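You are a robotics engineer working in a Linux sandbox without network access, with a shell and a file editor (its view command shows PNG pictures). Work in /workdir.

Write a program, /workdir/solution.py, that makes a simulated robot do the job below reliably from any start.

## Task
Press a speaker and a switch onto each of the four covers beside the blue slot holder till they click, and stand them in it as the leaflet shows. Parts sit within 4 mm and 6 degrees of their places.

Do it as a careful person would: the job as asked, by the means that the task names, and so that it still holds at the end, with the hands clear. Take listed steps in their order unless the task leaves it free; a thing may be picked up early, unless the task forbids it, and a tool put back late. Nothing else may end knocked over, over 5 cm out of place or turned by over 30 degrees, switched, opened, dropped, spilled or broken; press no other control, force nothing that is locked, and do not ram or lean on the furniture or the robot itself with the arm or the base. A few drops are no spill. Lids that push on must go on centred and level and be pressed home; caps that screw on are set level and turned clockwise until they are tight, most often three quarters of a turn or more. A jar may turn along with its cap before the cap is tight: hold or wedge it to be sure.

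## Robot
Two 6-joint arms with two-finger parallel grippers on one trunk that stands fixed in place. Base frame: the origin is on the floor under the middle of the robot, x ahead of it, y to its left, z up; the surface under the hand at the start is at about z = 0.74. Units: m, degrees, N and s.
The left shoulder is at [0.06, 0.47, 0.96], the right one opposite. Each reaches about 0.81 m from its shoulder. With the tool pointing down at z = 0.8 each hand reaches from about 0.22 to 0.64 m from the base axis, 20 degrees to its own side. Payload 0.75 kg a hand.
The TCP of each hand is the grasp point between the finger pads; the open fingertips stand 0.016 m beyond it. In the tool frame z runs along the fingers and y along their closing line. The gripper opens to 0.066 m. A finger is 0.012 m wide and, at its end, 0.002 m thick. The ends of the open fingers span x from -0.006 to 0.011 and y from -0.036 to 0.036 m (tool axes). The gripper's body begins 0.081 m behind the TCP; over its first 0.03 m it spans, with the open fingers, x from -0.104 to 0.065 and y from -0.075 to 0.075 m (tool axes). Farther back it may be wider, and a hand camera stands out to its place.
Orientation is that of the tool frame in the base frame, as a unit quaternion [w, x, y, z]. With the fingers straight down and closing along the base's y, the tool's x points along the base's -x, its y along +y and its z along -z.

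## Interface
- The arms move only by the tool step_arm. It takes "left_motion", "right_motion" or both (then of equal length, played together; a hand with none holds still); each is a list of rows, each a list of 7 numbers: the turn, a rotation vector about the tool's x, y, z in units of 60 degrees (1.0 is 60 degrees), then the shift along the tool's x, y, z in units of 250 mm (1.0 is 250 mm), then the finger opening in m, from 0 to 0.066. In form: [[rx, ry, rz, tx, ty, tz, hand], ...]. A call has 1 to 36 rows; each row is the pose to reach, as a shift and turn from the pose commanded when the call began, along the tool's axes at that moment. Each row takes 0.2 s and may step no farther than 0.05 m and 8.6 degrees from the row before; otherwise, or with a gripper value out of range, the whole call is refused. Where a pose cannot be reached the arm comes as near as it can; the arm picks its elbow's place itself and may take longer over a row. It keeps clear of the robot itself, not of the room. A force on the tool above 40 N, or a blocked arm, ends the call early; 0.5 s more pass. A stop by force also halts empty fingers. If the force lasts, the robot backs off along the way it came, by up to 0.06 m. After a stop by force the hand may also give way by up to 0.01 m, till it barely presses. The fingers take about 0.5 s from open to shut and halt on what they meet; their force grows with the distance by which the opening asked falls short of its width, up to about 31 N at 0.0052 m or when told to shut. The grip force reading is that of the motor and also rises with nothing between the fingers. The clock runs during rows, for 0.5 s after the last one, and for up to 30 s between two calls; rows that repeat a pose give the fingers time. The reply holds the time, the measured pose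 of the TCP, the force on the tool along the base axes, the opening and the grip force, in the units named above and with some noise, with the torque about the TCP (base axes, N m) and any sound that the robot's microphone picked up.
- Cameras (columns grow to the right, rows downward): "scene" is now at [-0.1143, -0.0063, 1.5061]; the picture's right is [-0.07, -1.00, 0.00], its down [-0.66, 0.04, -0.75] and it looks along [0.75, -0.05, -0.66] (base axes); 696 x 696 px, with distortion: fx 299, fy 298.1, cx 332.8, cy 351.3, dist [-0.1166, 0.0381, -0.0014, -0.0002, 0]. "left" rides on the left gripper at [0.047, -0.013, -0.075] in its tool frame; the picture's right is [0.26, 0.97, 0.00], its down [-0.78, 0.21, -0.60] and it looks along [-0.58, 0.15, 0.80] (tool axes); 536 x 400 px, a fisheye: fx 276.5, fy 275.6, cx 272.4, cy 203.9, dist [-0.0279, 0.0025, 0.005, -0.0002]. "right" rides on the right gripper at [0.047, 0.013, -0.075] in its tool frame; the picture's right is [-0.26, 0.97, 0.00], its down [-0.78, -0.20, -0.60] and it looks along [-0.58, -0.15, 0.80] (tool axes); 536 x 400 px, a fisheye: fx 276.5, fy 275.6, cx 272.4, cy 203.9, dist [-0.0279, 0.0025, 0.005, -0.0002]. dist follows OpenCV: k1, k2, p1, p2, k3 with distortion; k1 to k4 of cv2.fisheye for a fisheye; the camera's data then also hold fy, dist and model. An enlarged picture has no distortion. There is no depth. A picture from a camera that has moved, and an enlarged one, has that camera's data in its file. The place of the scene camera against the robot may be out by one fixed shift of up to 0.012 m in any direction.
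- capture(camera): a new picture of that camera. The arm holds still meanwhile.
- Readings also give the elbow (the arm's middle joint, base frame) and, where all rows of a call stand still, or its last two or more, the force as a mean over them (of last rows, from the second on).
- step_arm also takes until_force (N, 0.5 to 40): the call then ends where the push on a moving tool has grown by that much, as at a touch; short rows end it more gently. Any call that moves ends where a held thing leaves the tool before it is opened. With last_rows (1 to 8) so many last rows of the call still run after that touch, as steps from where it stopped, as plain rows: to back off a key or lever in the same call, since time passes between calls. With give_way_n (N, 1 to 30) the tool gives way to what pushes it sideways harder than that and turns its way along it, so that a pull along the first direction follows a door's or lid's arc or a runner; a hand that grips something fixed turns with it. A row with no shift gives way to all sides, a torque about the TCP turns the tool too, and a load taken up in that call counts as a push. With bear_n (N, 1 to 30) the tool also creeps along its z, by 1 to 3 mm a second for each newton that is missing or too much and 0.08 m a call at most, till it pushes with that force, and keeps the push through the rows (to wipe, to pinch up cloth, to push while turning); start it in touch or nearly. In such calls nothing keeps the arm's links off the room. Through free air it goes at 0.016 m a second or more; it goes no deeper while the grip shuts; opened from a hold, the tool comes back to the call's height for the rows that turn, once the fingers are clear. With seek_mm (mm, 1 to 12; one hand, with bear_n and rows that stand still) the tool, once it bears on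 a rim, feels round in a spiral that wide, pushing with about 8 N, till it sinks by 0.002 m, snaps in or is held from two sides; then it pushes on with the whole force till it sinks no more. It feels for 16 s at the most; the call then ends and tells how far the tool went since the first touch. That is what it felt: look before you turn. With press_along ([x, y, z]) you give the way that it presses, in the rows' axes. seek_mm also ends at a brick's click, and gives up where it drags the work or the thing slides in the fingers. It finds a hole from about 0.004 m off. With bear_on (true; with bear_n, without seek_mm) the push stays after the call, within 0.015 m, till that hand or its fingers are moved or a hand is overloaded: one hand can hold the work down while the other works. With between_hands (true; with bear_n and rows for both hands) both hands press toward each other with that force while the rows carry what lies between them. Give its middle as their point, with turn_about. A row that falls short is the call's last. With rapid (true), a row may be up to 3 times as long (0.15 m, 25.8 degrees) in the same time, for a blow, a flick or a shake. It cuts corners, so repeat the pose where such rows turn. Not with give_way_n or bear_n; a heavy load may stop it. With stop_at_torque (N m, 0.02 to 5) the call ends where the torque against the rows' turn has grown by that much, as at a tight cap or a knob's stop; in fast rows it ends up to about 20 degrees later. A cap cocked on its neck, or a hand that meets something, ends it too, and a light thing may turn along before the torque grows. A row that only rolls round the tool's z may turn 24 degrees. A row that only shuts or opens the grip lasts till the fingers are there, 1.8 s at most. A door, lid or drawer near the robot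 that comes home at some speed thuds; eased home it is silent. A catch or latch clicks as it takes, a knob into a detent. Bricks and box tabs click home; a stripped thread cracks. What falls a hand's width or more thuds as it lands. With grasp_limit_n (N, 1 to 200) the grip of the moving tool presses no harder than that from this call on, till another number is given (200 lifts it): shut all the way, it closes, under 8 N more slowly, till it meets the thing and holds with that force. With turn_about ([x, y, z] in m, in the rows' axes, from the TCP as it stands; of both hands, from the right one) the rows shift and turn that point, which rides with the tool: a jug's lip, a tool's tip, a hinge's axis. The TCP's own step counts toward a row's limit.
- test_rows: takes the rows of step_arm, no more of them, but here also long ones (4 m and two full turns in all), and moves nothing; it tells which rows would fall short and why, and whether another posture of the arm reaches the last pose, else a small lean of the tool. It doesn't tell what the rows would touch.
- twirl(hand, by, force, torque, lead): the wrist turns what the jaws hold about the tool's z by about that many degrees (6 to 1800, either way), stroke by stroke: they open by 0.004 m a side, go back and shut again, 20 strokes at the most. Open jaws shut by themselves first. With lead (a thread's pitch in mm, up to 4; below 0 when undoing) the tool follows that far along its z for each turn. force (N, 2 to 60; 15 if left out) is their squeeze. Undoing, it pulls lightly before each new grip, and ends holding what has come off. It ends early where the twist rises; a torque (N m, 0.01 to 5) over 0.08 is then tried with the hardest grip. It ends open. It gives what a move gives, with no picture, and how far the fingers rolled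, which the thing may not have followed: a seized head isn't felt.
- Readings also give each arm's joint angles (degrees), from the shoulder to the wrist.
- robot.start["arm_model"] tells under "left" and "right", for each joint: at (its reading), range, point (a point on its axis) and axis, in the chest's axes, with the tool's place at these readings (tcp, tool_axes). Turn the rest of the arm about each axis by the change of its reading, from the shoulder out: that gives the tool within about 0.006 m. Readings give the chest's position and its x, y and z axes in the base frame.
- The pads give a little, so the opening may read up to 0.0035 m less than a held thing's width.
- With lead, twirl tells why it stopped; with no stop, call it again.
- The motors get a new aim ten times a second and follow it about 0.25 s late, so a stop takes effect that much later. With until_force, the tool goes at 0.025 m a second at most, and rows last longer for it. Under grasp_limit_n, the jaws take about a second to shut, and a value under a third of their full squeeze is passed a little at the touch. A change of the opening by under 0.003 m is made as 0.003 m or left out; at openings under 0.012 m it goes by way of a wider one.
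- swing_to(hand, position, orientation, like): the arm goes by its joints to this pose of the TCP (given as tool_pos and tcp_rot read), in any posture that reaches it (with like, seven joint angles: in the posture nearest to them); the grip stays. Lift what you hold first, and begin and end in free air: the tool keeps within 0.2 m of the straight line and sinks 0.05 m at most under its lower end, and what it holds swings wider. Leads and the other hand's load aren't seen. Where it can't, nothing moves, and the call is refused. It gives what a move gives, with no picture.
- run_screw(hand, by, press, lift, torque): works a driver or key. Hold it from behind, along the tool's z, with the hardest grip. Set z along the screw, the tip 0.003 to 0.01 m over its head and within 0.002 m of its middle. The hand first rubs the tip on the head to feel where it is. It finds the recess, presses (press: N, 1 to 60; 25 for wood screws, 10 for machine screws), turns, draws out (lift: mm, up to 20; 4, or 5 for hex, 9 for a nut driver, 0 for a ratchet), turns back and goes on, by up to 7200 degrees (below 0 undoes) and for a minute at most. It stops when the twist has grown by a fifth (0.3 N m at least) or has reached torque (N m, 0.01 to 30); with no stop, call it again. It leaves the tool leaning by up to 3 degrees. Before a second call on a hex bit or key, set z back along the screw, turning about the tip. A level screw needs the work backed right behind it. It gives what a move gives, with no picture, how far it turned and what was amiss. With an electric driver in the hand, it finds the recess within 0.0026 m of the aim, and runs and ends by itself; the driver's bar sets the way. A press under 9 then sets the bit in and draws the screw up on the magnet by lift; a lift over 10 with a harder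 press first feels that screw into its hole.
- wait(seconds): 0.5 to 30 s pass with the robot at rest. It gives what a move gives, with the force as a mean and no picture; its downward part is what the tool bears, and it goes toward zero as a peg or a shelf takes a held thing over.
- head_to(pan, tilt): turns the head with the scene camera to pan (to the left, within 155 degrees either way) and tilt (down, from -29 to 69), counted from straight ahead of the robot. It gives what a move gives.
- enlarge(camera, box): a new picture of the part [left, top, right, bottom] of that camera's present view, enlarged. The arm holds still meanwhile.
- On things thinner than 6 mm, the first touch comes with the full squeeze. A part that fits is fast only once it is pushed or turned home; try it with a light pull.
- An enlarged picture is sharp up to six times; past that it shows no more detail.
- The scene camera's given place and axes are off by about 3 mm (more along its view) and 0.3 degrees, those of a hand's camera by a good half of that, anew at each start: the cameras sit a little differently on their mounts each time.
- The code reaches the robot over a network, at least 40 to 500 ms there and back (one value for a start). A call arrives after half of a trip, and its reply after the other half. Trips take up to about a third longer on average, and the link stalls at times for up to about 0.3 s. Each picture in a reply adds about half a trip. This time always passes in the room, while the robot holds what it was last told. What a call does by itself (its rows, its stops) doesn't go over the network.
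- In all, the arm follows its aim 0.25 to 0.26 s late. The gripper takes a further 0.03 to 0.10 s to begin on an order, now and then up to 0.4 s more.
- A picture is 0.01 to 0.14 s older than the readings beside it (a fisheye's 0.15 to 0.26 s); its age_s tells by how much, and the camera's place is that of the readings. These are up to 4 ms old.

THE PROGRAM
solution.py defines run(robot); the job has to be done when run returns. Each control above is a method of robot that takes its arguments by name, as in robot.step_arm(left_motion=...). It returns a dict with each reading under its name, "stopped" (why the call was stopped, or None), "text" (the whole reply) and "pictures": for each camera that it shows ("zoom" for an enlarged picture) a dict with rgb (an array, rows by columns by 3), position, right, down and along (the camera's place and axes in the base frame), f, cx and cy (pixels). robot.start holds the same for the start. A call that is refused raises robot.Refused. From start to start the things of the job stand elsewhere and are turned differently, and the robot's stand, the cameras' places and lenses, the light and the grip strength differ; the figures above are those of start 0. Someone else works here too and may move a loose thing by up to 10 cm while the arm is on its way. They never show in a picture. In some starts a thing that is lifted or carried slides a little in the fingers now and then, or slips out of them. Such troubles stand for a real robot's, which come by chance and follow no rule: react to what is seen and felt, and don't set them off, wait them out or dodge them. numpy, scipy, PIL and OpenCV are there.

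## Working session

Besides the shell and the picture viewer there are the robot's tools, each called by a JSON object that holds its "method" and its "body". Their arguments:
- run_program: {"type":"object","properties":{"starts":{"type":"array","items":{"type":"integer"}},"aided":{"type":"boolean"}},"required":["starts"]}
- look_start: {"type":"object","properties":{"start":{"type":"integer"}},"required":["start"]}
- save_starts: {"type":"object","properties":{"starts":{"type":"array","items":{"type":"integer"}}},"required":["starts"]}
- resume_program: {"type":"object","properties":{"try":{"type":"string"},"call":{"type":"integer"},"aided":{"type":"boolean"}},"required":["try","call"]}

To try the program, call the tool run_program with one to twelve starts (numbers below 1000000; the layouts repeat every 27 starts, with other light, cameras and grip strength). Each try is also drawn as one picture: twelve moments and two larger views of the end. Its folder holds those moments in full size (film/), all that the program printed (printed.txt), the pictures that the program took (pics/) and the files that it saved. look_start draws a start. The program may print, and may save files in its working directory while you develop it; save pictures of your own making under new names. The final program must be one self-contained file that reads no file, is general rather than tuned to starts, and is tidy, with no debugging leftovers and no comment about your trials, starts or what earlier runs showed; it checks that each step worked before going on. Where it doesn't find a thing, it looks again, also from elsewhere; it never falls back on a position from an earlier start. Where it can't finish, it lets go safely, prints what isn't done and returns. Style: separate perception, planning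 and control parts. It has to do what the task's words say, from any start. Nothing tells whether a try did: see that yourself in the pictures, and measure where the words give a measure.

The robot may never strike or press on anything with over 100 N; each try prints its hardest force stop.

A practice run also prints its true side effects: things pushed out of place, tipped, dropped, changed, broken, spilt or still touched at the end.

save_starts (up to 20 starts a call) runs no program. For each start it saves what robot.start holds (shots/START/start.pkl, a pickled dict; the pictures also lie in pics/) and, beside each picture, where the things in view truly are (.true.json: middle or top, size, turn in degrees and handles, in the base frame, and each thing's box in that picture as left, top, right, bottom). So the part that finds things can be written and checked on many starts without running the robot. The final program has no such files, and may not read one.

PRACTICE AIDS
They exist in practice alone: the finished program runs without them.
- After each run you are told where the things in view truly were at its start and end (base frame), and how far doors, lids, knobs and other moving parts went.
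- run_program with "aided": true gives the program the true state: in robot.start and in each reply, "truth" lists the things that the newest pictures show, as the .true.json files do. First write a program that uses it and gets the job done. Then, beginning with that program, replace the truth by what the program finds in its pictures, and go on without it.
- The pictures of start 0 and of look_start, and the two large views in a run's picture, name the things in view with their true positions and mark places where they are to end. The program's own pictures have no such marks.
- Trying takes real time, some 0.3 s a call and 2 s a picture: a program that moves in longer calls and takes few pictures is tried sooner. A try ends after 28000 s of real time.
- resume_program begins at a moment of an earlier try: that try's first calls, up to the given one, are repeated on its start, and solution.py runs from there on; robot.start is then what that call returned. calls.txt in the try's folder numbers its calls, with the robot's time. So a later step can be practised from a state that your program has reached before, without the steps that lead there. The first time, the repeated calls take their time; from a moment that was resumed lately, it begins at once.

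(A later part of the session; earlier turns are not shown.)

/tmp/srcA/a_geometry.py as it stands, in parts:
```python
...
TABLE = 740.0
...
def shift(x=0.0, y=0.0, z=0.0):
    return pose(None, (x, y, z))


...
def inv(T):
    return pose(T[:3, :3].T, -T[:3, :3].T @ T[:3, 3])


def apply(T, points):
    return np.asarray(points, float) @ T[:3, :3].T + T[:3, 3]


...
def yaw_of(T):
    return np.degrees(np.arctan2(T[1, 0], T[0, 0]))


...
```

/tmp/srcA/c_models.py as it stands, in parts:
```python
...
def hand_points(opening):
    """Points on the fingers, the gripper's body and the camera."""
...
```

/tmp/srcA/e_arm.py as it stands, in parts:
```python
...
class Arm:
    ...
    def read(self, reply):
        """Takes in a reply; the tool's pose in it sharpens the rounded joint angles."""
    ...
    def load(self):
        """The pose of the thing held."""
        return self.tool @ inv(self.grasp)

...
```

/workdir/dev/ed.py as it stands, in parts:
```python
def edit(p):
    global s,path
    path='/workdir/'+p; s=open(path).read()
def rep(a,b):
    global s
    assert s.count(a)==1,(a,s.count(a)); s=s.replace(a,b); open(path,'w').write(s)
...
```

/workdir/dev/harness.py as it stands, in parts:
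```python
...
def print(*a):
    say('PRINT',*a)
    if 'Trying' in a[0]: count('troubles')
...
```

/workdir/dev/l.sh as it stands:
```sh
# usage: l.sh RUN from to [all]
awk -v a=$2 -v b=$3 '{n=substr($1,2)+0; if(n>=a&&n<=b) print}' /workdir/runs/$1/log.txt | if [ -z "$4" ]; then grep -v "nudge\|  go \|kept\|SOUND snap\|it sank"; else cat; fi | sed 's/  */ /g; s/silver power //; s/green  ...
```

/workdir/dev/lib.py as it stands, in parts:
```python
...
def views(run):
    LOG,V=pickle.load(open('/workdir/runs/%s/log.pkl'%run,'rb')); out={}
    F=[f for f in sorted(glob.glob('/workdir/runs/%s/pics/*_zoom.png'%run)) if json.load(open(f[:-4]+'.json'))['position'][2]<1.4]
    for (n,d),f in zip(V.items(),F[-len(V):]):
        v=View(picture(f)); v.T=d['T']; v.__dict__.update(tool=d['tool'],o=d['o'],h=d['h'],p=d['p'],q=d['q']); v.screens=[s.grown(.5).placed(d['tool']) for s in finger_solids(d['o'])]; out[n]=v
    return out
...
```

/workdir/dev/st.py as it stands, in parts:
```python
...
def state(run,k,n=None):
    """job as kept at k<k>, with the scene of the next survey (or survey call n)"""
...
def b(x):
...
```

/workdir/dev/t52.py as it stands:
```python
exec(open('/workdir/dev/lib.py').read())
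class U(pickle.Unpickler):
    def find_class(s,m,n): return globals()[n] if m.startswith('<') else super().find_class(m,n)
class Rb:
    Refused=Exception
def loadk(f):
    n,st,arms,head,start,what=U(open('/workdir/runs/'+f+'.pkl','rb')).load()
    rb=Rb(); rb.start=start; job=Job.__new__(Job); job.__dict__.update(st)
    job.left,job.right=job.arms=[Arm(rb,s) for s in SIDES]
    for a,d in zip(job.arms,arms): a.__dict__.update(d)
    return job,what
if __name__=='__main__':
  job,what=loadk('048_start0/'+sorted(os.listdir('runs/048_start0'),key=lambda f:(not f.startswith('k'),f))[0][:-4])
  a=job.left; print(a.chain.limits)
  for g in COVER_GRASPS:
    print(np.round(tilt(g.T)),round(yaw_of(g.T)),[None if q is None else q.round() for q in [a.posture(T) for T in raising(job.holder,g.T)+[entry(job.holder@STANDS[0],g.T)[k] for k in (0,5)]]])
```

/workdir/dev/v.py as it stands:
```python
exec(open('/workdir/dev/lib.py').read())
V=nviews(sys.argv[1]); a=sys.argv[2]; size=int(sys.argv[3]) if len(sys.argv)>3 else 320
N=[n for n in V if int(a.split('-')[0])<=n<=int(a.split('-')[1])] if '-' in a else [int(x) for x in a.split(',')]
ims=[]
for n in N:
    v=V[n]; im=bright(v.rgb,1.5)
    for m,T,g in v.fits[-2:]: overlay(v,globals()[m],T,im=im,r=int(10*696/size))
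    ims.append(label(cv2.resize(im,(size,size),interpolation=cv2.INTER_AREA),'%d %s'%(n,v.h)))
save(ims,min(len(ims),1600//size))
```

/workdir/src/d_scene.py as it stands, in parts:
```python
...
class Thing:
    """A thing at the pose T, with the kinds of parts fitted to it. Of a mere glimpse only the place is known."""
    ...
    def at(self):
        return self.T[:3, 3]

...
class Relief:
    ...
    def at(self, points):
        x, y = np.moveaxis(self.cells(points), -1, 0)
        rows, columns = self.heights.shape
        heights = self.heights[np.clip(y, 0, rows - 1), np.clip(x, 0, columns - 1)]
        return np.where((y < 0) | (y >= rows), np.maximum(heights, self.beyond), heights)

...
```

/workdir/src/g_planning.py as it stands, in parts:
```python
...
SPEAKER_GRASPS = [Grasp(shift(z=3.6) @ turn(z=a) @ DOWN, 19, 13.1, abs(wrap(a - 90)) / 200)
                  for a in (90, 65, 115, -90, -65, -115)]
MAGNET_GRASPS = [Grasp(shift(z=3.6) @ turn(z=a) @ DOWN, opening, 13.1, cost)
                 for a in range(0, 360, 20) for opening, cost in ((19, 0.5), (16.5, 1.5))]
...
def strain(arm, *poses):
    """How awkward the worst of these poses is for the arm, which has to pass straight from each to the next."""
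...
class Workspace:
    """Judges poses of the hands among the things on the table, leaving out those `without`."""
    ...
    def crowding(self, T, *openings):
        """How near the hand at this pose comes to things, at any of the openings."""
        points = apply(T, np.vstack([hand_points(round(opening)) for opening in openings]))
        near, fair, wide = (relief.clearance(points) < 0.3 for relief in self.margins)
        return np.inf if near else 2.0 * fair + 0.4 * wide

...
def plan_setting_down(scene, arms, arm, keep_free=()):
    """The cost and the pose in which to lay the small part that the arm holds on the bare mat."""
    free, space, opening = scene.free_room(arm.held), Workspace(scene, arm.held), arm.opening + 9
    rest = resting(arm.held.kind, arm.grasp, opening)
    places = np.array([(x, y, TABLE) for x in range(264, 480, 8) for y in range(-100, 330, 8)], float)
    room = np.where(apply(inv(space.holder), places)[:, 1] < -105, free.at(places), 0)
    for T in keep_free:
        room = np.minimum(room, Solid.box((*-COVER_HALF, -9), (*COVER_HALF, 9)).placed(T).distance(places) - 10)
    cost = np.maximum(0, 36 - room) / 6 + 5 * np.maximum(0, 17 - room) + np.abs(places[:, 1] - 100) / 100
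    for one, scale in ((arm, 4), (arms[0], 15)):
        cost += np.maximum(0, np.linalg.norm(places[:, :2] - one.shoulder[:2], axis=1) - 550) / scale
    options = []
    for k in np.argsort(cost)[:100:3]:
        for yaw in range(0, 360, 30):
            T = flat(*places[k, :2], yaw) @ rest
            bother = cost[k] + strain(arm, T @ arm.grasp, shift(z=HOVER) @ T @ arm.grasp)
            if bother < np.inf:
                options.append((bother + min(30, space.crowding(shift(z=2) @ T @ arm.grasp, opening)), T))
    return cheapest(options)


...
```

```bash
cd /workdir; cat src/c_models.py
```

```text
# ======================================================================================
# Perception, part 2: the shapes of the things.
# ======================================================================================

class Shape:
    """A body made of blocks (low corner, high corner and, if turned, a pose).

    Called with an eye's place it serves as a model: it gives the edges seen from there.
    """
    CORNERS = np.array(list(itertools.product((0, 1), repeat=3)))
    EDGES = [(a, a + b) for a in range(8) for b in (1, 2, 4) if not a & b]

    def __init__(self, blocks, spacing, least=3.0):
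        self.solids, self.corners, edges, self.least = [], [], [], least
        for low, high, *T in blocks:
            T = T[0] if T else np.eye(4)
            corners = apply(T, np.where(self.CORNERS, high, low))
            self.solids.append(Solid.box(low, high).placed(T))
            self.corners.append(corners)
            edges += [segment(corners[a], corners[b], spacing) for a, b in self.EDGES
                      if np.linalg.norm(corners[a] - corners[b]) > 1.2 * spacing]
        self.points, self.tangents = join(edges)

    def hides(self, eye, points):
        return np.any([solid.grown(-0.03).hides(eye, points) for solid in self.solids], 0)

    def __call__(self, eye):
        seen = ~self.hides(eye, self.points)
        return [(self.points[seen], self.tangents[seen], colour, 0, self.least)]

    def outline(self, eye, margin):
        """The edges with nothing of the body within `margin` on their outer side, running anticlockwise."""
        points, tangents = self(eye)[0][:2]
        outward = margin * unit(np.cross(points - eye, tangents))
        free = [~self.hides(eye, eye + 9 * (points + s * outward - eye))
                & ~self.hides(eye, eye + 9 * (points + 0.15 * s * outward - eye)) for s in (1, -1)]
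        one_side = free[0] != free[1]
        return points[one_side], (tangents * np.where(free[0], 1, -1)[:, None])[one_side]


def rounded_outline(half, radius, spacing):
    parts = []
    for k, corner in enumerate([(1, 1), (-1, 1), (-1, -1), (1, -1)]):
        centre, out = np.r_[(half - radius) * corner, 0], turn(z=90 * k)[:3, 1]
        following = np.r_[(half - radius) * (-corner[1], corner[0]), 0]
        parts += [circle(centre, radius, 2, 90 * k, 90 * k + 90),
                  segment(centre + radius * out, following + radius * out, spacing)]
    return join(parts)


def window(centre, half, spacing, z=0.0):
    corners = [np.r_[centre + np.array(half) * c, z] for c in [(1, 1), (1, -1), (-1, -1), (-1, 1)]]
    return join([segment(0.85 * a + 0.15 * b, 0.15 * a + 0.85 * b, spacing)
                 for a, b in zip(corners, corners[1:] + corners[:1])])


# Fingers, in the tool's frame: wedges that meet at their tips.
TIP = np.array([3.35, 0.0, 15.65])
TIP_WIDTH, TIP_THICKNESS = 9.9, 1.55


def finger_solids(opening):
    solids = []
    for s in (1, -1):
        normals = np.array([[0, 0, 1], [0, 0, -1], [1, 0, 0.19], [-1, 0, 0.35], [0, -s, -0.1], [0, s, 0.46]])
        inner = TIP + (0, s * opening / 2, 0)
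        solids.append(Solid(normals, normals @ inner + (0, 97, TIP_WIDTH / 2, TIP_WIDTH / 2, 0, TIP_THICKNESS)))
    return solids


@functools.cache
def hand_points(opening):
    """Points on the fingers, the gripper's body and the camera."""
    points = [TIP + (x, s * y, -back) for back in (0, 2, 4, 7, 10, 14, 18, 23, 30, 40, 50, 65, 80)
              for x in np.linspace(-TIP_WIDTH / 2 - 0.35 * back, TIP_WIDTH / 2 + 0.19 * back, 5)
              for y in (opening / 2 + 0.1 * back, opening / 2 + TIP_THICKNESS + 0.46 * back) for s in (1, -1)]
    points += itertools.product(np.linspace(-104, 65, 9), np.linspace(-75, 75, 8), (-81, -111))
    points += itertools.product((-104, -60, -20, 20, 65), (-40, 0, 40), (-140, -170))
    points += itertools.product((30, 65), (-30, 0, 30), (-60,))
    return np.array(points)


def fingers(opening):
    near, far = (TIP + (s * TIP_WIDTH / 2, opening / 2 - 0.1, 0) for s in (1, -1))
    outer = near + (0, TIP_THICKNESS, 0)
    points, tangents = join([segment(outer + np.array([0.19, 0.46, -1]) * 30, outer, 1.0),
                             segment(0.9 * near + 0.1 * far, 0.1 * near + 0.9 * far, 0.7),
                             segment(far, far + np.array([-0.35, 0.1, -1]) * 40, 1.5)])
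    edges = join([(points * (1, s, 1), tangents * (s, 1, s)) for s in (1, -1)])
    return lambda eye: [(*edges, brightness, 1, 5.0)]


# Cover: origin under the middle of the plate, y toward the battery end, z toward the parts.
COVER_HALF = np.array([62.5, 75.0])
PLATE = 1.8
COVER_FOOT = np.array([0.0, -COVER_HALF[1], 0.0])
COVER_BLOCKS = [Solid.box((-58, 29, 0), (53, 48, 18.5)), Solid.box((-58, 48, 0), (54, 69.5, 18.5))]
COVER_SLOT = np.array([45.1, -7.9])
COVER_POSTS = [(-36.5, 2, 10), (7.5, 2, 10), (-38.5, -40.5, 10), (5.5, -40.5, 10), (45.1, 3.2, 8), (45.1, -19, 8)]
SEATS = {"speaker": shift(36.1, 56, 16.3), "switch": shift(*COVER_SLOT, 5.0)}
COVER_TERMINALS = np.array([(49.9, 37.6, 20.1), (-1.0, 56.1, 20.1), (-54.9, 37.6, 20.1), (-54.9, 56.1, 20.1)])
COVER_OUTLINE = join([rounded_outline(COVER_HALF, 9.0, 3.0),
                      window(COVER_SLOT, (2.1, 5.4), 2.0), window((-36.1, 20.9), (4.3, 3.4), 2.0)])


def plate(eye):
    points, tangents = COVER_OUTLINE[0] + (0, 0, PLATE), COVER_OUTLINE[1]
    seen = ~np.any([block.hides(eye, points) for block in COVER_BLOCKS], 0)
    return points[seen], tangents[seen]


def terminals(eye):
    """The bright beads at the batteries' ends."""
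    points, tangents = (apply(facing(eye - COVER_TERMINALS.mean(0)), ring) for ring in circle((0, 0, 0), 1.4, 8))
    return [(*join([(points + bead, tangents) for bead in COVER_TERMINALS]), weakest_colour, -1, 5.0)]


def lying_cover(eye):
    return [(*plate(eye), greenness, 1, 3.0)]


# Speaker: origin under its middle, z toward the magnet, the copper tab toward -y.
SPEAKER_RADIUS, SPEAKER_RIM, SPEAKER_HEIGHT = 11.45, 2.9, 5.8
SPEAKER_TAB, SPEAKER_MIDDLE = np.array([0.0, -9.1, 3.7]), np.array([0.0, 0.0, 3.0])
SPEAKER_SOLIDS = [Solid.disc((0, 0), SPEAKER_RADIUS, 0, SPEAKER_RIM), Solid.disc((0, 0), 7.0, 0, SPEAKER_HEIGHT)]


def speaker(eye):
    foot, rim, magnet = (circle((0, 0, z), radius, 60) for z, radius in
                         ((0, SPEAKER_RADIUS), (SPEAKER_RIM, SPEAKER_RADIUS), (SPEAKER_HEIGHT, 6.8)))
    points, tangents = join([foot, rim, magnet, window(SPEAKER_TAB[:2], (4.7, 1.4), 0.5, SPEAKER_TAB[2])])
    seen = ~np.any([solid.grown(-0.3).hides(eye, points) for solid in SPEAKER_SOLIDS], 0)
    return [(points[seen], tangents[seen], colour, 0, 3.0)]


# Switch: origin in the middle of the flange's knob side, z toward the pins, the knob toward -y.
SWITCH_HALF = np.array([3.45, 13.7])
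SWITCH_BLOCKS = [((-3.25, -13.7, 0), (3.25, 13.7, 0.6)), ((-3.45, -8.6, 0.2), (3.45, 8.6, 5.95)),
                 ((-3.3, -8.45, 5.95), (3.3, 8.45, 6.75)), ((-1.8, -4.5, -4.25), (1.8, -0.75, 0))]
SWITCH_PIN_TIPS = np.array([(x, y, 10.3) for x in (-1.45, 1.45) for y in (-6.1, -2.03, 2.03, 6.1)])
SWITCH = Shape(SWITCH_BLOCKS + [(tip - (0.2, 0.4, 3.55), tip + (0.2, 0.4, 0)) for tip in SWITCH_PIN_TIPS], 0.7)
SWITCH_BODY = Shape(SWITCH_BLOCKS, 0.7)
SWITCH_KNOB = np.array([0.0, -2.7, -2.8])
SWITCH_MIDDLE = np.array([0.0, 0.0, 3.0])
SWITCH_HOLES = [join([circle((0, y, z), 1.1, 10) for y in (-11.1, 11.1)]) for z in (-0.01, 0.61)]
SWITCH_FACE = join([SWITCH_HOLES[0], window((0, 0), (2.0, 5.2), 0.7, -0.01)])
SWITCH_BACK = join([SWITCH_HOLES[1]] + [window(tip[:2], (0.2, 0.4), 0.7, 10.31) for tip in SWITCH_PIN_TIPS]
                   + [window((x, y), (0.52, 0.8), 0.5, 7.0) for x in (-2.97, 2.97) for y in (-6.85, 0, 6.85)])


def switch(eye):
    """Seen from steeply above, the pins' sides don't show against the copper between them."""
    rise = unit(eye)[2]
    points, tangents = SWITCH_BACK if rise > 0 else SWITCH_FACE
    seen = ~SWITCH.hides(eye, points) & (abs(rise) > 0.25) & ((points[:, 2] < 1) | (rise > 0.6))
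    body = (SWITCH_BODY if rise > 0.8 else SWITCH)(eye)[0][:2]
    return [(*distinct(*join([body, (points[seen], tangents[seen])]), eye, 0.7), colour, 0, 2.0)]


def seated_parts(eye, kinds=tuple(SEATS), every=2):
    """The edges of the parts on a cover, in its frame."""
    return [(apply(SEATS[kind], points[::every]), tangents[::every], *how) for kind in kinds
            for points, tangents, *how in {"speaker": speaker, "switch": switch}[kind](eye - SEATS[kind][:3, 3])]


def raised_cover(eye, kinds=tuple(SEATS)):
    """A cover off the table, before any background."""
    return [(*plate(eye), strongest_colour, 1, 2.5)] + terminals(eye) + seated_parts(eye, kinds, 4)


# Holder: origin on the table under its middle, the label toward -y. A slot's origin is the middle of its floor.
HOLDER_HALF, HOLDER_TOP = np.array([71.9, 89.5]), 2.9
HOLDER_LABEL = np.array([0.0, -86.0, HOLDER_TOP])
SLOTS = [shift(0, -71.65 + 45 * k, HOLDER_TOP) @ turn(x=-11.8) for k in range(4)]
STANDS = [slot @ shift(0, 1.5, COVER_HALF[1] + 3.5) @ turn(x=90) for slot in SLOTS[::-1]]
SETTLING = shift(*COVER_FOOT + (0, 0, 1.5)) @ turn(x=-3.2) @ shift(*-COVER_FOOT)
HOLDER = Shape([((*-HOLDER_HALF, 0), (*HOLDER_HALF, HOLDER_TOP)),
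                (HOLDER_LABEL - (20, 3.5, 0.01), HOLDER_LABEL + (20, 3.5, 0.01))]
               + [((-67.9, 2, 0), (67.9, 6.95, 36.1), slot) for slot in SLOTS]
               + [((-67.9, -7.2, -2), (67.9, -6.2, 23.9), slot) for slot in SLOTS], 5.0)


def holder_outline(eye):
    return [(*HOLDER.outline(eye, 3.0), blueness, -1, 3.0)]


# Parts board: origin on the table under its middle, the speakers' pedestals toward +y.
BOARD_HALF, BOARD_TOP = np.array([72.0, 43.0]), 6.0
BOARD_COLUMNS = (-54, -18, 18, 54)
PEDESTALS = [shift(x, 22, 13) for x in BOARD_COLUMNS]
BOARD = Shape([((*-BOARD_HALF, 0), (*BOARD_HALF, BOARD_TOP))]
              + [((x - 4, y - 4, BOARD_TOP), (x + 4, y + 4, 14)) for x in BOARD_COLUMNS for y in (-30.5, -9.5)], 2.0)


def block(low, high):
    return np.where(Shape.CORNERS, high, low).astype(float)


COVER_FACE = np.array([(x, y, 0) for x in np.linspace(-57, 57, 11) for y in np.linspace(-69.5, 69.5, 14)])
FOOTPRINT = np.vstack([rounded_outline(COVER_HALF, 9.0, 7.0)[0], COVER_FACE])
PLATE_TILES = [FOOTPRINT[(np.abs(FOOTPRINT - (x, y, 0)) < (27, 31, 1)).all(1)]
               for x in (-42, 0, 42) for y in (-50, 0, 50)]

# The room that each kind of thing takes, as the corners of convex bodies.
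HULLS = {
    "cover": [np.vstack([tile, tile + (0, 0, PLATE)]) for tile in PLATE_TILES]
    + [block((-60, 29.5, 0), (54, 65, 18.5)), circle((36.1, 56, 19), 14, 12)[0]]
    + [circle(top, 3.5, 8)[0] for top in COVER_POSTS],
    "speaker": [np.vstack([circle((0, 0, z), SPEAKER_RADIUS, 12)[0] for z in (0, SPEAKER_RIM)]),
                circle((0, 0, SPEAKER_HEIGHT), 7.0, 12)[0]],
    "switch": [block(*corners) for corners in SWITCH_BLOCKS] + [block((-1.7, -6.5, 6.75), (1.7, 6.5, 10.3))],
    "glimpse": [circle((0, 0, 4), 14, 12)[0]],
    "holder": HOLDER.corners,
    "board": BOARD.corners + [circle(T[:3, 3], 9, 12)[0] for T in PEDESTALS],
}
```

```bash
cd /workdir; cat > /tmp/e.py <<'EOF'
exec(open('/workdir/dev/ed.py').read())
edit('src/g_planning.py')
rep('''    room = np.where(apply(inv(space.holder), places)[:, 1] < -105, free.at(places), 0)
''','''    right, behind, _ = apply(inv(space.holder), places).T
    room = free.at(places) * ((behind < -105) | (right > 100))
''')
EOF
python3 /tmp/e.py; sh mk.sh x42; cat dev/harness.py | head -150
```

```text
no attribute part size 1088
no attribute self LEVEL 1144
no attribute self CLUTTER 1259
no attribute self LEVEL 1231
no attribute scene LEVEL 1270
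no attribute part shape 1089
no attribute self LEVEL 1253
import pickle,os,json,time,traceback,sys
np.set_printoptions(precision=2,suppress=True,linewidth=250)
def startno(): return int(os.getcwd().split('start')[-1])
LOG=[]; _out=open('log.txt','a'); CALLS=[0]; NOW=[0]; VIEWS={}; VERB=True
_print=print
def say(*a):
    _print('[%d %.0fs]'%(CALLS[0],NOW[0]),*[('%.2f'%x if isinstance(x,float) else x) for x in a],file=_out,flush=True)
class Abort(BaseException): pass
T0=[None]; LIMIT=dict(time=1300,troubles=5,set_downs=5); COUNT=dict(troubles=0,set_downs=0)
def count(k):
    COUNT[k]+=1
    if COUNT[k]>LIMIT[k]: raise Abort(k)
class Spy:
    def __init__(s,robot): s._r=robot; s.start=robot.start; s.Refused=robot.Refused
    def __getattr__(s,n):
        f=getattr(s._r,n)
        def g(**k):
            try: r=f(**k)
            except s.Refused as e: CALLS[0]+=1; say('REFUSED',n,e); raise
            CALLS[0]+=1; NOW[0]=r.get('time',NOW[0]); s.last=r
            if T0[0] is None: T0[0]=NOW[0]
            if NOW[0]-T0[0]>LIMIT['time']: raise Abort('time')
            if r.get('stopped'): say('STOP',r['stopped'][:160])
            if 'short' in r['text']: say('SHORT',[(k,v) for k,v in r.items() if 'short' in k or 'short' in str(v) and k!='text'])
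            if 'heard' in r['text']: say('SOUND',r.get('heard'))
            if n=='enlarge':
                d=dict(r['pictures']['zoom']); cv2.imwrite('v%d.png'%CALLS[0],d.pop('rgb')[:,:,::-1]); VIEWS[CALLS[0]]=dict(data=d)
            return r
        return g
_follow=Arm.follow
def _f(s,path):
    _follow(s,path)
    if len(path): d=s.tool; g=s.place(path[-1]); say('  go',s.side,g[:3,3].round(),'err',(apply(d,TIP)-apply(g,TIP)).round(1),rotvec(d@inv(g)).round(1),'q',s.q.round())
Arm.follow=_f
def near(robot,p,n=1):
    t=robot.last.get('truth')
    if t:
        t=t['things'] if isinstance(t,dict) else t
        for x in sorted([x for x in t if 'centre' in x],key=lambda x:np.linalg.norm(np.array(x['centre'])*1000-p))[:n]: say('     TRUE',x['name'],np.array(x['centre'])*1000,x.get('yaw'),x.get('tilt'),x.get('foot_top_z'))
_look=Arm.look
def _l(s,p,span):
    v=_look(s,p,span); v.call=CALLS[0]; VIEWS[CALLS[0]].update(T=v.T.copy(),tool=s.tool,o=s.opening,h=s.side,p=np.array(p),q=s.q.copy(),fits=[]); near(s.robot,p); return v
Arm.look=_l
_hlook=Head.look
def _hl(s,p,span):
    v=_hlook(s,p,span); v.call=CALLS[0]; VIEWS[CALLS[0]].update(T=v.T.copy(),h='scene',p=np.array(p),fits=[]); span<200 and near(s.robot,p,3); return v
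Head.look=_hl
_locate=locate
def locate(view,model,guesses,*a,**k):
    f=_locate(view,model,guesses,*a,**k); g=guesses[len(guesses)//2]
    say('   fit',view.call,model.__name__,float(f.share),f.hits,'off',unstep(inv(g)@f.T).round(1)); VIEWS[view.call]['fits'].append((model.__name__,f.T,g)); return f
_frc=fit_raised_cover
def fit_raised_cover(view,T,*a):
    f=_frc(view,T,*a)
    if f: say('   fit',view.call,'raised',float(f.share),f.hits,'off',unstep(inv(T)@f.T).round(1)); VIEWS[view.call]['fits'].append(('raised_cover',f.T,T))
    else: say('   fit',view.call,'raised NONE'); VIEWS[view.call]['fits'].append(('raised_cover',T,T))
    return f
_ffc=fit_fallen_cover
def fit_fallen_cover(views,G,*a):
    f=_ffc(views,G,*a); T=f.T if f else G[0]
    say('   fit',[v.call for v in views],'fallen',*((float(f.share),f.hits) if f else ['NONE']),apply(T,(0,0,9)).round(),'yaw %d slope %d'%(yaw_of(T),slope(T)),'off',unstep(inv(G[0])@T).round(1))
    for v in views: VIEWS[v.call]['fits'].append(('raised_cover',T,G[0]))
    return f
_fsw=fit_switch
def fit_switch(view,T,*a):
    f=_fsw(view,T,*a)
    if f: say('   fit',view.call,'switch',float(f.share),f.hits,'off',unstep(inv(T)@f.T).round(1),'tilt %.0f'%angle_between(f.T[:3,2],UP)); VIEWS[view.call]['fits'].append(('switch',f.T,T))
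    else: say('   fit',view.call,'switch NONE'); VIEWS[view.call]['fits'].append(('switch',T,T))
    return f
_settle=Scene.settle
def _se(s,part,views):
    B=[b.T for b in s.boards]; z=part.at[2]; _settle(s,part,views); say('   settle %.1f'%(part.at[2]-z),*[unstep(inv(T)@b.T).round(1) for T,b in zip(B,s.boards)])
Scene.settle=_se
def print(*a):
    say('PRINT',*a)
    if 'Trying' in a[0]: count('troubles')
_sd=Job.set_down
def _sd2(s,*a): count('set_downs'); return _sd(s,*a)
Job.set_down=_sd2
_find=PartFinder.find
def _fi(s,views,p,r):
    f=_find(s,views,p,r)
    if f is None: say('   find',s.model.__name__,views[0].call,views[1].call,'0.00 0 NONE'); return f
    say('   find',s.model.__name__,views[0].call,views[1].call,float(f.share),f.hits,apply(f.T,SWITCH_MIDDLE)-p,'z',f.T[:3,2],'yaw %d tilt %d'%(yaw_of(f.T),slope(f.T)),'knob',float(knob_shows(views,f.T)))
    for v in views: VIEWS[v.call]['fits'].append((s.model.__name__,f.T,f.T))
    return f
PartFinder.find=_fi
def brief(x):
    if isinstance(x,np.ndarray): return '<%s %d>'%(x[:3,3].round(1),yaw_of(x)) if x.shape==(4,4) else str(x.round(1))
    if isinstance(x,Arm): return x.side
    if isinstance(x,Thing): return x.kind+brief(x.T)
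    if isinstance(x,Grasp): return 'G(w%g o%g t%d c%.1f)'%(x.width,x.opening,tilt(x.T),x.cost)
    if isinstance(x,(list,tuple)): return '('+' '.join(map(brief,x))+')'
    if isinstance(x,np.bool_): return str(x)
    if isinstance(x,float): return '%.2f'%x
    return str(x) if isinstance(x,(str,int,bool,type(None))) else type(x).__name__
def traced(f,name,args=True):
    def g(*a,**k):
        if args: say(name,*map(brief,a[1:]))
        t=time.process_time(); r=f(*a,**k)
        if r is not None or not args: say(name,'->',brief(r),'cpu %.1f'%(time.process_time()-t))
        return r
    return g
for _n_ in 'rescue take lay take_cover drag_cover stand_cover lower_into measure_standing slide_standing find_knob examine come_to set_down hand_over fit_part recover'.split():
    if hasattr(Job,_n_): setattr(Job,_n_,traced(getattr(Job,_n_),_n_.upper()))
for _n_ in 'plan_next_cover plan_picking plan_freeing plan_nudge'.split(): globals()[_n_]=traced(globals()[_n_],_n_,False)
_grip=Arm.grip
def _g(s,*a): p=s.tool[:3,3]; _grip(s,*a); say('  grip',s.side,a,'->',float(s.opening),'sag',(s.tool[:3,3]-p).round(1))
Arm.grip=_g
_press=Arm.press_home
def _p(s,*a):
    T=s.load; r=_press(s,*a); say('  press',s.side,s.snapped,unstep(inv(T)@s.load).round(1)); return r
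Arm.press_home=_p
_pr=Arm.press
def _p2(s,*a):
    T=s.load; send=s.send
    def sd(*a,**k): send(*a,**k); say('    pushed',unstep(inv(T)@s.load).round(1),'F',s.force,s.snapped)
    s.send=sd
    try: r=_pr(s,*a)
    finally: del s.send
    say('  PUSH',s.side,s.snapped); return r
Arm.press=_p2
_set=Arm.settle
def _st(s,T): _set(s,T); say('    settle',s.side,(apply(s.tool,TIP)-apply(T,TIP)).round(1),'F',s.force)
Arm.settle=_st
_app=Arm.gets_to
def _ap(s,T,a,b,point=TIP,way=None,**k):
    c=CALLS[0]; r=_app(s,T,a,b,point,way,**k); e=apply(s.tool,point)-apply(T,point); say('   approach',s.side,a,b,'calls',CALLS[0]-c,'err',e.round(1),'own',(inv(s.load)[:3,:3]@e).round(1) if s.held else ''); return r
Arm.gets_to=_ap
_survey=Job.survey
def _su(s):
    _survey(s); c=s.scene; say('SURVEY',s.standing,s.fitted,brief(c.covers),brief(c.boards),'speakers',*[p.at.round() for p in c.speakers],'switches',*[p.at.round() for p in c.switches])
Job.survey=_su
def keeping(n):
    f=getattr(Job,n)
    def g(s,*a):
        keep(s,'k%d'%CALLS[0],(n,a)); return f(s,*a)
    setattr(Job,n,g)
for _n_ in 'advance fit_part stand_cover'.split(): keeping(_n_)
def register():
    import types; m=types.ModuleType(__name__); m.__dict__.update(globals()); sys.modules[__name__]=m
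def keep(job,name,what=None):
    register(); t=time.process_time()
    st={k:v for k,v in job.__dict__.items() if k not in('arms','left','right','calibration','head','finder','finders','dbg')}
    pickle.dump((CALLS[0],st,[{k:v for k,v in a.__dict__.items() if k not in('robot','lens','chain')} for a in job.arms],{k:v for k,v in job.head.__dict__.items() if k!='robot'},START[0],what),open(name+'.pkl','wb')); say('kept',name,what and what[0]); dump()
def restore(robot,f):
    register()
    n,st,arms,head,start,what=pickle.load(open('/workdir/runs/'+f+'.pkl','rb')); robot.start=START[0]=start; job=Job.__new__(Job); job.__dict__.update(st); CALLS[0]=n; modernise(job)
    job.left,job.right=job.arms=[Arm(robot,s) for s in SIDES]; job.head=Head.__new__(Head); job.head.__dict__.update(head,robot=robot); job.finders={k:PartFinder(k) for k in PARTS}
    for a,d in zip(job.arms,arms): a.__dict__.update(d)
```

{"method": "resume_program", "body": {"try": "runs/054_start33", "call": 555}}

```text
start 33: the program ran to its end; ended at 1838 s after 310 calls; force stops 0; side effects: none; picture: runs/058_start33/film.png
truly, at the start (base frame, m): bare safe cover middle [0.344, -0.006, 0.749], turned -93.0 degrees; bare safe cover middle [0.332, -0.153, 0.749], turned -88.0 degrees; bare safe cover middle [0.541, -0.026, 0.749], turned -129.0 degrees; bare safe cover middle [0.563, -0.238, 0.749], turned 68.0 degrees; green safe speaker middle [0.36, 0.219, 0.756], turned -85.0 degrees; silver power switch middle [0.299, 0.205, 0.749], turned 175.0 degrees; green safe speaker middle [0.363, 0.183, 0.756], turned -85.0 degrees; silver power switch middle [0.252, 0.284, 0.743], turned -168.0 degrees; green safe speaker middle [0.366, 0.147, 0.756], turned -85.0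 degrees; silver power switch middle [0.311, 0.096, 0.752], turned -81.0 degrees; green safe speaker middle [0.369, 0.111, 0.756], turned -85.0 degrees; silver power switch middle [0.258, 0.1, 0.743], turned 21.0 degrees; white parts board middle [0.342, 0.163, 0.747], turned -85.0 degrees; grey tray middle [0.365, 0.355, 0.751], turned -90.0 degrees; green circuit board middle [0.485, -0.417, 0.752], turned -90.0 degrees
truly, at the end (base frame, m): bare safe cover middle [0.576, 0.161, 0.821], turned -90.0 degrees; bare safe cover middle [0.531, 0.16, 0.821], turned -90.0 degrees; bare safe cover middle [0.352, -0.023, 0.749], turned 140.0 degrees; bare safe cover middle [0.486, 0.162, 0.821], turned -90.0 degrees; green safe speaker middle [0.492, 0.126, 0.878], turned -90.0 degrees; silver power switch middle [0.486, 0.117, 0.813], turned -90.0 degrees; green safe speaker middle [0.389, 0.145, 0.748], turned 86.0 degrees; silver power switch middle [0.252, 0.284, 0.743], turned -168.0 degrees; green safe speaker middle [0.537, 0.124, 0.878], turned -91.0 degrees; silver power switch middle [0.576, 0.116, 0.813], turned -90.0 degrees; green safe speaker middle [0.582, 0.125, 0.878], turned -90.0 degrees; silver power switch middle [0.531, 0.115, 0.813], turned -90.0 degrees; white parts board middle [0.342, 0.162, 0.747], turned -85.0 degrees; grey tray middle [0.365, 0.355, 0.751], turned -90.0 degrees; green circuit board middle [0.485, -0.417, 0.752], turned -90.0 degrees; red door shell middle [0.485, -0.584, 0.748], turned -90.0 degrees
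```

```bash
cd /workdir; W=200 sh dev/l.sh 058_start33 555 700
```

```text
[555 1137s] RESUMED /workdir/runs/054_start33 555
[557 1137s] SURVEY 3 [] (cover<[348.9 -23.6 740. ] 139>) (board<[338.7 161.5 740. ] -84>) speakers switches [247. 283. 745.]
[557 1137s] plan_next_cover -> (bring cover<[348.9 -23.6 740. ] 139> <[348.9 -23.6 740. ] 139> None None) cpu 0.9
[557 1137s] FIT_PART cover<[348.9 -23.6 740. ] 139> speaker
[571 1170s] EXAMINE speaker<[391.2 142.2 743. ] 0>
[575 1179s] find speaker 573 575 0.45 163 [ 1.06 2.33 -0.45] z [0.36 0.02 0.93] yaw 96 tilt 20 knob 0.00
[575 1179s] settle 1.3 [ 0. 0.9 0. 0. 0. -0.2]
[575 1179s] EXAMINE -> True cpu 2.1
[575 1179s] plan_picking -> None cpu 0.0
[575 1179s] COME_TO left speaker<[391.2 144.4 744. ] 96> G(w0 o0 t20 c0.0)
[577 1188s] fit 577 speaker 0.41 51 off [ 0.1 -0.2 -0.1 -0.4 -0.2 -0.4]
[579 1190s] fit 579 speaker 0.48 37 off [ 0. -0.2 0.1 -0.1 -0.1 -2.7]
[580 1193s] settle left [ 0.2 -0.4 2. ] F [ 0.9 -0.8 -1.1]
[582 1198s] settle left [ 1. -2. 0.2] F [ 1.8 -2.4 -1.1]
[584 1202s] settle left [ 0.6 -0.1 -0.2] F [ 0.1 -0.2 -1.8]
[584 1202s] approach left 1.20 0.90 calls 5 err [ 0. 1. -0.8] own 
[586 1207s] FIT_PART -> False cpu 7.9
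[590 1212s] SURVEY 3 [] (cover<[348.9 -23.6 740. ] 139>) (board<[338.7 161.5 740. ] -84>) speakers switches [247. 283. 745.]
[590 1212s] plan_next_cover -> (bring cover<[348.9 -23.6 740. ] 139> <[348.9 -23.6 740. ] 139> None None) cpu 0.9
[590 1212s] FIT_PART cover<[348.9 -23.6 740. ] 139> speaker
[604 1244s] EXAMINE speaker<[392.8 132.8 743. ] 0>
[608 1251s] find speaker 606 608 0.40 143 [-0.68 8.58 -0.72] z [ 0.3 -0.02 0.95] yaw 95 tilt 17 knob 0.00
[608 1251s] settle 1.0 [ 0.7 0.8 0. 0. 0. -0.2]
[608 1251s] EXAMINE -> True cpu 2.3
[608 1251s] plan_picking -> None cpu 0.0
[608 1251s] COME_TO left speaker<[391.2 141.4 743.4] 95> G(w0 o0 t17 c0.0)
[610 1258s] fit 610 speaker 0.46 84 off [-0.1 -0.3 -1. 0.5 -0. -0.4]
[612 1261s] fit 612 speaker 0.38 68 off [-0.5 0.1 0.4 0.7 0. 0.3]
[613 1264s] settle left [ 0.1 -0.7 -0.1] F [-0.8 0.2 -1.3]
[613 1264s] approach left 1.20 0.90 calls 1 err [ 0.1 -0.7 -0.1] own 
[615 1269s] FIT_PART -> False cpu 7.9
[619 1273s] SURVEY 3 [] (cover<[348.9 -23.6 740. ] 139>) (board<[338.7 161.5 740. ] -84>) speakers switches [247. 283. 745.]
[619 1273s] plan_next_cover -> (bring cover<[348.9 -23.6 740. ] 139> <[348.9 -23.6 740. ] 139> None None) cpu 0.9
[619 1273s] FIT_PART cover<[348.9 -23.6 740. ] 139> speaker
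[629 1297s] EXAMINE speaker<[383.8 93.6 744.7] -136>
[635 1311s] find speaker 633 635 0.00 0 NONE
[639 1321s] find speaker 637 639 0.00 0 NONE
[639 1321s] EXAMINE -> False cpu 4.0
[639 1321s] EXAMINE speaker<[382.6 150.3 749. ] 0>
[643 1332s] find speaker 641 643 0.49 175 [ 6.2 4.65 -6.45] z [0.4 0.02 0.92] yaw 109 tilt 23 knob 0.00
[643 1332s] settle 1.7 [ 0. 0.9 0. 0. 0. -0.2]
[643 1332s] EXAMINE -> True cpu 1.7
[643 1332s] plan_picking -> None cpu 0.0
[643 1332s] COME_TO left speaker<[387.6 154.9 744.5] 109> G(w0 o0 t23 c0.0)
[645 1341s] fit 645 speaker 0.38 58 off [ 0.3 -0. 0.7 -0.2 0.1 0.3]
[647 1344s] fit 647 speaker 0.14 12 off [-1.4 0.4 -0.1 0.1 0. 1.9]
[647 1344s] PRINT Trying again: a speaker is not where it was.
[647 1344s] RECOVER
[649 1348s] grip left (12.0,) -> 12.00 sag [ 0.1 -0.3 -0.4]
[656 1358s] SURVEY 3 [] (cover<[348.9 -23.6 740. ] 139>) (board<[338.7 161.5 740. ] -84>) speakers switches [247. 283. 745.]
[656 1358s] plan_next_cover -> (bring cover<[348.9 -23.6 740. ] 139> <[348.9 -23.6 740. ] 139> None None) cpu 0.8
[656 1358s] FIT_PART cover<[348.9 -23.6 740. ] 139> speaker
[670 1389s] EXAMINE speaker<[383. 150.4 749. ] 0>
[674 1398s] find speaker 672 674 0.39 138 [ 5.17 4.95 -5.58] z [0.35 0.07 0.93] yaw 108 tilt 20 knob 0.00
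[674 1398s] settle 0.4 [ 0. 0.8 0. 0. 0. -0.2]
[674 1398s] EXAMINE -> True cpu 2.1
[674 1398s] plan_picking -> None cpu 0.0
[674 1398s] COME_TO left speaker<[387.1 155.2 744.1] 108> G(w0 o0 t20 c0.0)
[676 1408s] fit 676 speaker 0.52 59 off [-0.6 -0.6 -1. -0.2 -0.1 1.1]
[678 1410s] fit 678 speaker 0.51 35 off [-0.1 -0.2 0.1 -0.2 -0. -0.1]
[679 1413s] settle left [ 1.2 -0.4 0.4] F [-1. 1.3 -0.3]
[681 1418s] settle left [ 0.3 -0.1 1. ] F [-0.6 1.6 -1.7]
[681 1418s] approach left 1.20 0.90 calls 3 err [-0.4 0.1 0.8] own 
[683 1422s] FIT_PART -> False cpu 7.6
[687 1428s] SURVEY 3 [] (cover<[348.9 -23.6 740. ] 139>) (board<[338.7 161.5 740. ] -84>) speakers switches [247. 283. 745.]
[687 1428s] plan_next_cover -> (bring cover<[348.9 -23.6 740. ] 139> <[348.9 -23.6 740. ] 139> None None) cpu 0.8
[687 1428s] FIT_PART cover<[348.9 -23.6 740. ] 139> speaker
```

```bash
cd /workdir; python3 dev/v.py 058_start33 573,575,577,579,641,643 330; cat > /tmp/t.py <<'EOF'
exec(open('/workdir/dev/st.py').read())
job=state('058_start33',555,557); sc=job.scene
T=VV=None
import pickle
V=job.V
d=pickle.load(open('/workdir/runs/058_start33/views.pkl','rb')) if os.path.exists('/workdir/runs/058_start33/views.pkl') else None
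T=d[573]['fits'][0][1]; T=shift(z=1.3)@T
part=Thing('speaker',T); sc.speakers.append(part); print(b(T),T[:3,2])
space=Workspace(sc,part)
for g in SPEAKER_GRASPS+MAGNET_GRASPS[1::2]:
    tool=T@g.T
    P=apply(tool,np.vstack([hand_points(round(o)) for o in (g.opening,g.width+2)]))
    cl=P[:,2]-TABLE-space.margins[0].at(P); k=cl.argmin()
    print(b(g),'yaw %d'%yaw_of(tool),[round(strain(a,tool,shift(z=70)@tool),1) for a in job.arms],space.crowding(tool,g.opening,g.width+2),cl[k].round(1),P[k].round())
EOF
python3 /tmp/t.py
```

```text
Traceback (most recent call last):
  File "/tmp/t.py", line 7, in <module>
    T=d[573]['fits'][0][1]; T=shift(z=1.3)@T
      ~^^^^^
TypeError: 'NoneType' object is not subscriptable
```

View /tmp/m.png

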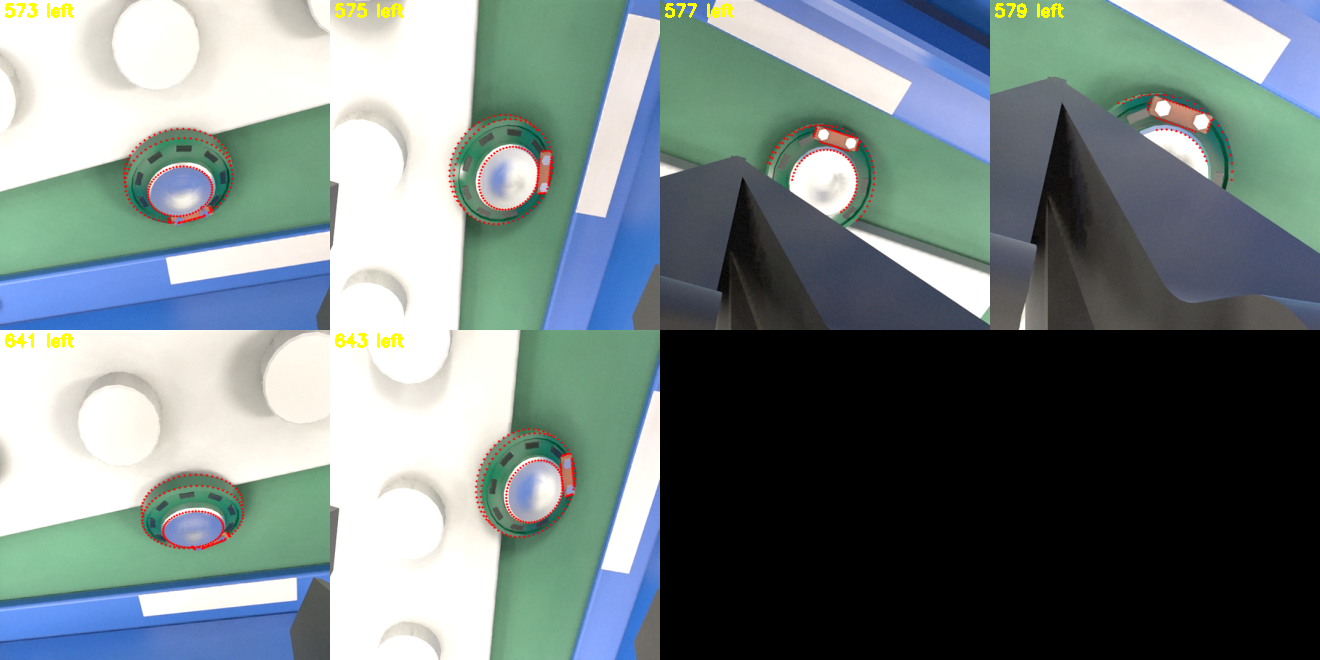

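```bash
cd /workdir; cat dev/t52.py | head -30; sed -n 150,200p dev/harness.py; ls runs/058_start33 | grep -v '^v[0-9]'
```

```text
exec(open('/workdir/dev/lib.py').read())
class U(pickle.Unpickler):
    def find_class(s,m,n): return globals()[n] if m.startswith('<') else super().find_class(m,n)
class Rb:
    Refused=Exception
def loadk(f):
    n,st,arms,head,start,what=U(open('/workdir/runs/'+f+'.pkl','rb')).load()
    rb=Rb(); rb.start=start; job=Job.__new__(Job); job.__dict__.update(st)
    job.left,job.right=job.arms=[Arm(rb,s) for s in SIDES]
    for a,d in zip(job.arms,arms): a.__dict__.update(d)
    return job,what
if __name__=='__main__':
  job,what=loadk('048_start0/'+sorted(os.listdir('runs/048_start0'),key=lambda f:(not f.startswith('k'),f))[0][:-4])
  a=job.left; print(a.chain.limits)
  for g in COVER_GRASPS:
    print(np.round(tilt(g.T)),round(yaw_of(g.T)),[None if q is None else q.round() for q in [a.posture(T) for T in raising(job.holder,g.T)+[entry(job.holder@STANDS[0],g.T)[k] for k in (0,5)]]])
    for a,d in zip(job.arms,arms): a.__dict__.update(d)
    return job,what
START=[None]
def modernise(job):
    if 'fitted' not in job.__dict__: return
    f=job.__dict__.pop('fitted')
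    for t in job.scene.things+[job.current,job.fallen]:
        if t is None or hasattr(t,'glimpse'): continue
        t.glimpse=t.kind=='glint'; t.kind='switch' if t.glimpse else t.kind; t.fitted=list(f) if t is job.current else []
def dump(): pickle.dump(VIEWS,open('log.pkl','wb'))
_run=globals().get('run')
def run(robot):
    robot=Spy(robot); START[0]=robot.start
    try: experiment(robot)
    except Abort as e: say('PRINT ABORT',str(e))
    except Exception: say(traceback.format_exc()); _print(traceback.format_exc()[-120:])
    finally: dump(); say('END cpu',time.process_time())
def truth(name): return [t for t in json.load(open('/workdir/shots/%d/pics/000_scene.true.json'%(startno()%27)))['things'] if name in t['name']]
DROP=[]
_follow2=Arm.follow
def _f2(s,path):
    if DROP and s.held and DROP[0](s,path) is not None:
        fr=DROP.pop(0)(s,path); c=s.lead(path); n=max(1,int(round(fr*len(c)))); c=c[:n+1]
        step=s.robot.step_arm; o=s.opening
        def call(control,**k):
            rows=k[s.side+'_motion']
            for r in rows[-2:]: r[6]=min(66,o+14)/1000
            return Arm.call(s,control,**k)
        s.call=call
        try: s.send(c)
        finally: del s.call
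        say('XXX DROP',s.held.kind,'fr %.2f'%fr,n,len(path),brief(s.load),'tilt %.0f'%angle_between(s.load[:3,2],UP)); s.asked_opening=0; s.send([s.command])
        raise Stopped('provoked: the held thing left the tool')
    return _follow2(s,path)
Arm.follow=_f2
calls.txt
film
film.png
k555.pkl
k557.pkl
k586.pkl
k590.pkl
k615.pkl
k619.pkl
k654.pkl
k656.pkl
k683.pkl
k687.pkl
k712.pkl
k716.pkl
k749.pkl
k753.pkl
k786.pkl
k790.pkl
k815.pkl
k819.pkl
k846.pkl
k850.pkl
log.pkl
log.txt
pics
printed.txt
solution.py
```

```bash
cd /workdir; sed -i 's/views.pkl/log.pkl/g' /tmp/t.py; python3 /tmp/t.py
```

```text
<[391.2 144.4 744.1] 96> [0.36 0.02 0.93]
G(w13.1 o19 t0 c0.0) yaw 7 [np.float64(0.3), inf] inf -95.9 [480. 124. 795.]
G(w13.1 o19 t0 c0.1) yaw -19 [np.float64(2.0), inf] inf -93.1 [483. 156. 794.]
G(w13.1 o19 t0 c0.1) yaw 33 [np.float64(0.2), inf] inf -93.2 [483. 153. 794.]
G(w13.1 o19 t0 c0.9) yaw -172 [np.float64(0.1), inf] inf -92.6 [530. 128. 799.]
G(w13.1 o19 t0 c0.8) yaw -146 [np.float64(0.1), inf] inf -101.9 [549. 140. 791.]
G(w13.1 o19 t0 c0.8) yaw 160 [np.float64(0.0), inf] inf -100.9 [544. 185. 792.]
G(w13.1 o16.5 t0 c1.5) yaw -83 [np.float64(0.3), inf] inf -83.1 [501. 115. 810.]
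G(w13.1 o16.5 t0 c1.5) yaw -64 [np.float64(0.3), inf] inf -85.8 [507. 144. 807.]
G(w13.1 o16.5 t0 c1.5) yaw -44 [np.float64(2.4), inf] inf -96.2 [481. 126. 795.]
G(w13.1 o16.5 t0 c1.5) yaw -24 [inf, inf] inf -93.2 [483. 150. 794.]
G(w13.1 o16.5 t0 c1.5) yaw -3 [np.float64(0.3), inf] inf -91.8 [478. 173. 795.]
G(w13.1 o16.5 t0 c1.5) yaw 18 [np.float64(0.3), inf] inf -97.2 [483. 135. 794.]
G(w13.1 o16.5 t0 c1.5) yaw 38 [np.float64(0.2), inf] inf -93.0 [482. 159. 794.]
G(w13.1 o16.5 t0 c1.5) yaw 59 [np.float64(0.2), inf] inf -85.6 [506. 140. 808.]
G(w13.1 o16.5 t0 c1.5) yaw 78 [np.float64(0.1), inf] inf -85.2 [504. 169. 808.]
G(w13.1 o16.5 t0 c1.5) yaw 96 [np.float64(0.1), inf] inf -83.2 [502. 112. 810.]
G(w13.1 o16.5 t0 c1.5) yaw 115 [np.float64(0.1), inf] inf -86.0 [526. 104. 801.]
G(w13.1 o16.5 t0 c1.5) yaw 135 [np.float64(0.0), inf] inf -101.3 [548. 128. 792.]
G(w13.1 o16.5 t0 c1.5) yaw 155 [np.float64(0.0), inf] inf -101.7 [546. 174. 792.]
G(w13.1 o16.5 t0 c1.5) yaw 176 [np.float64(0.1), inf] inf -91.3 [527. 130. 800.]
G(w13.1 o16.5 t0 c1.5) yaw -161 [np.float64(0.1), inf] inf -99.0 [544. 106. 794.]
G(w13.1 o16.5 t0 c1.5) yaw -141 [np.float64(0.1), inf] inf -102.2 [549. 151. 791.]
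G(w13.1 o16.5 t0 c1.5) yaw -120 [np.float64(0.2), inf] inf -99.7 [540. 196. 793.]
G(w13.1 o16.5 t0 c1.5) yaw -101 [np.float64(0.2), inf] inf -85.6 [504. 172. 808.]
```

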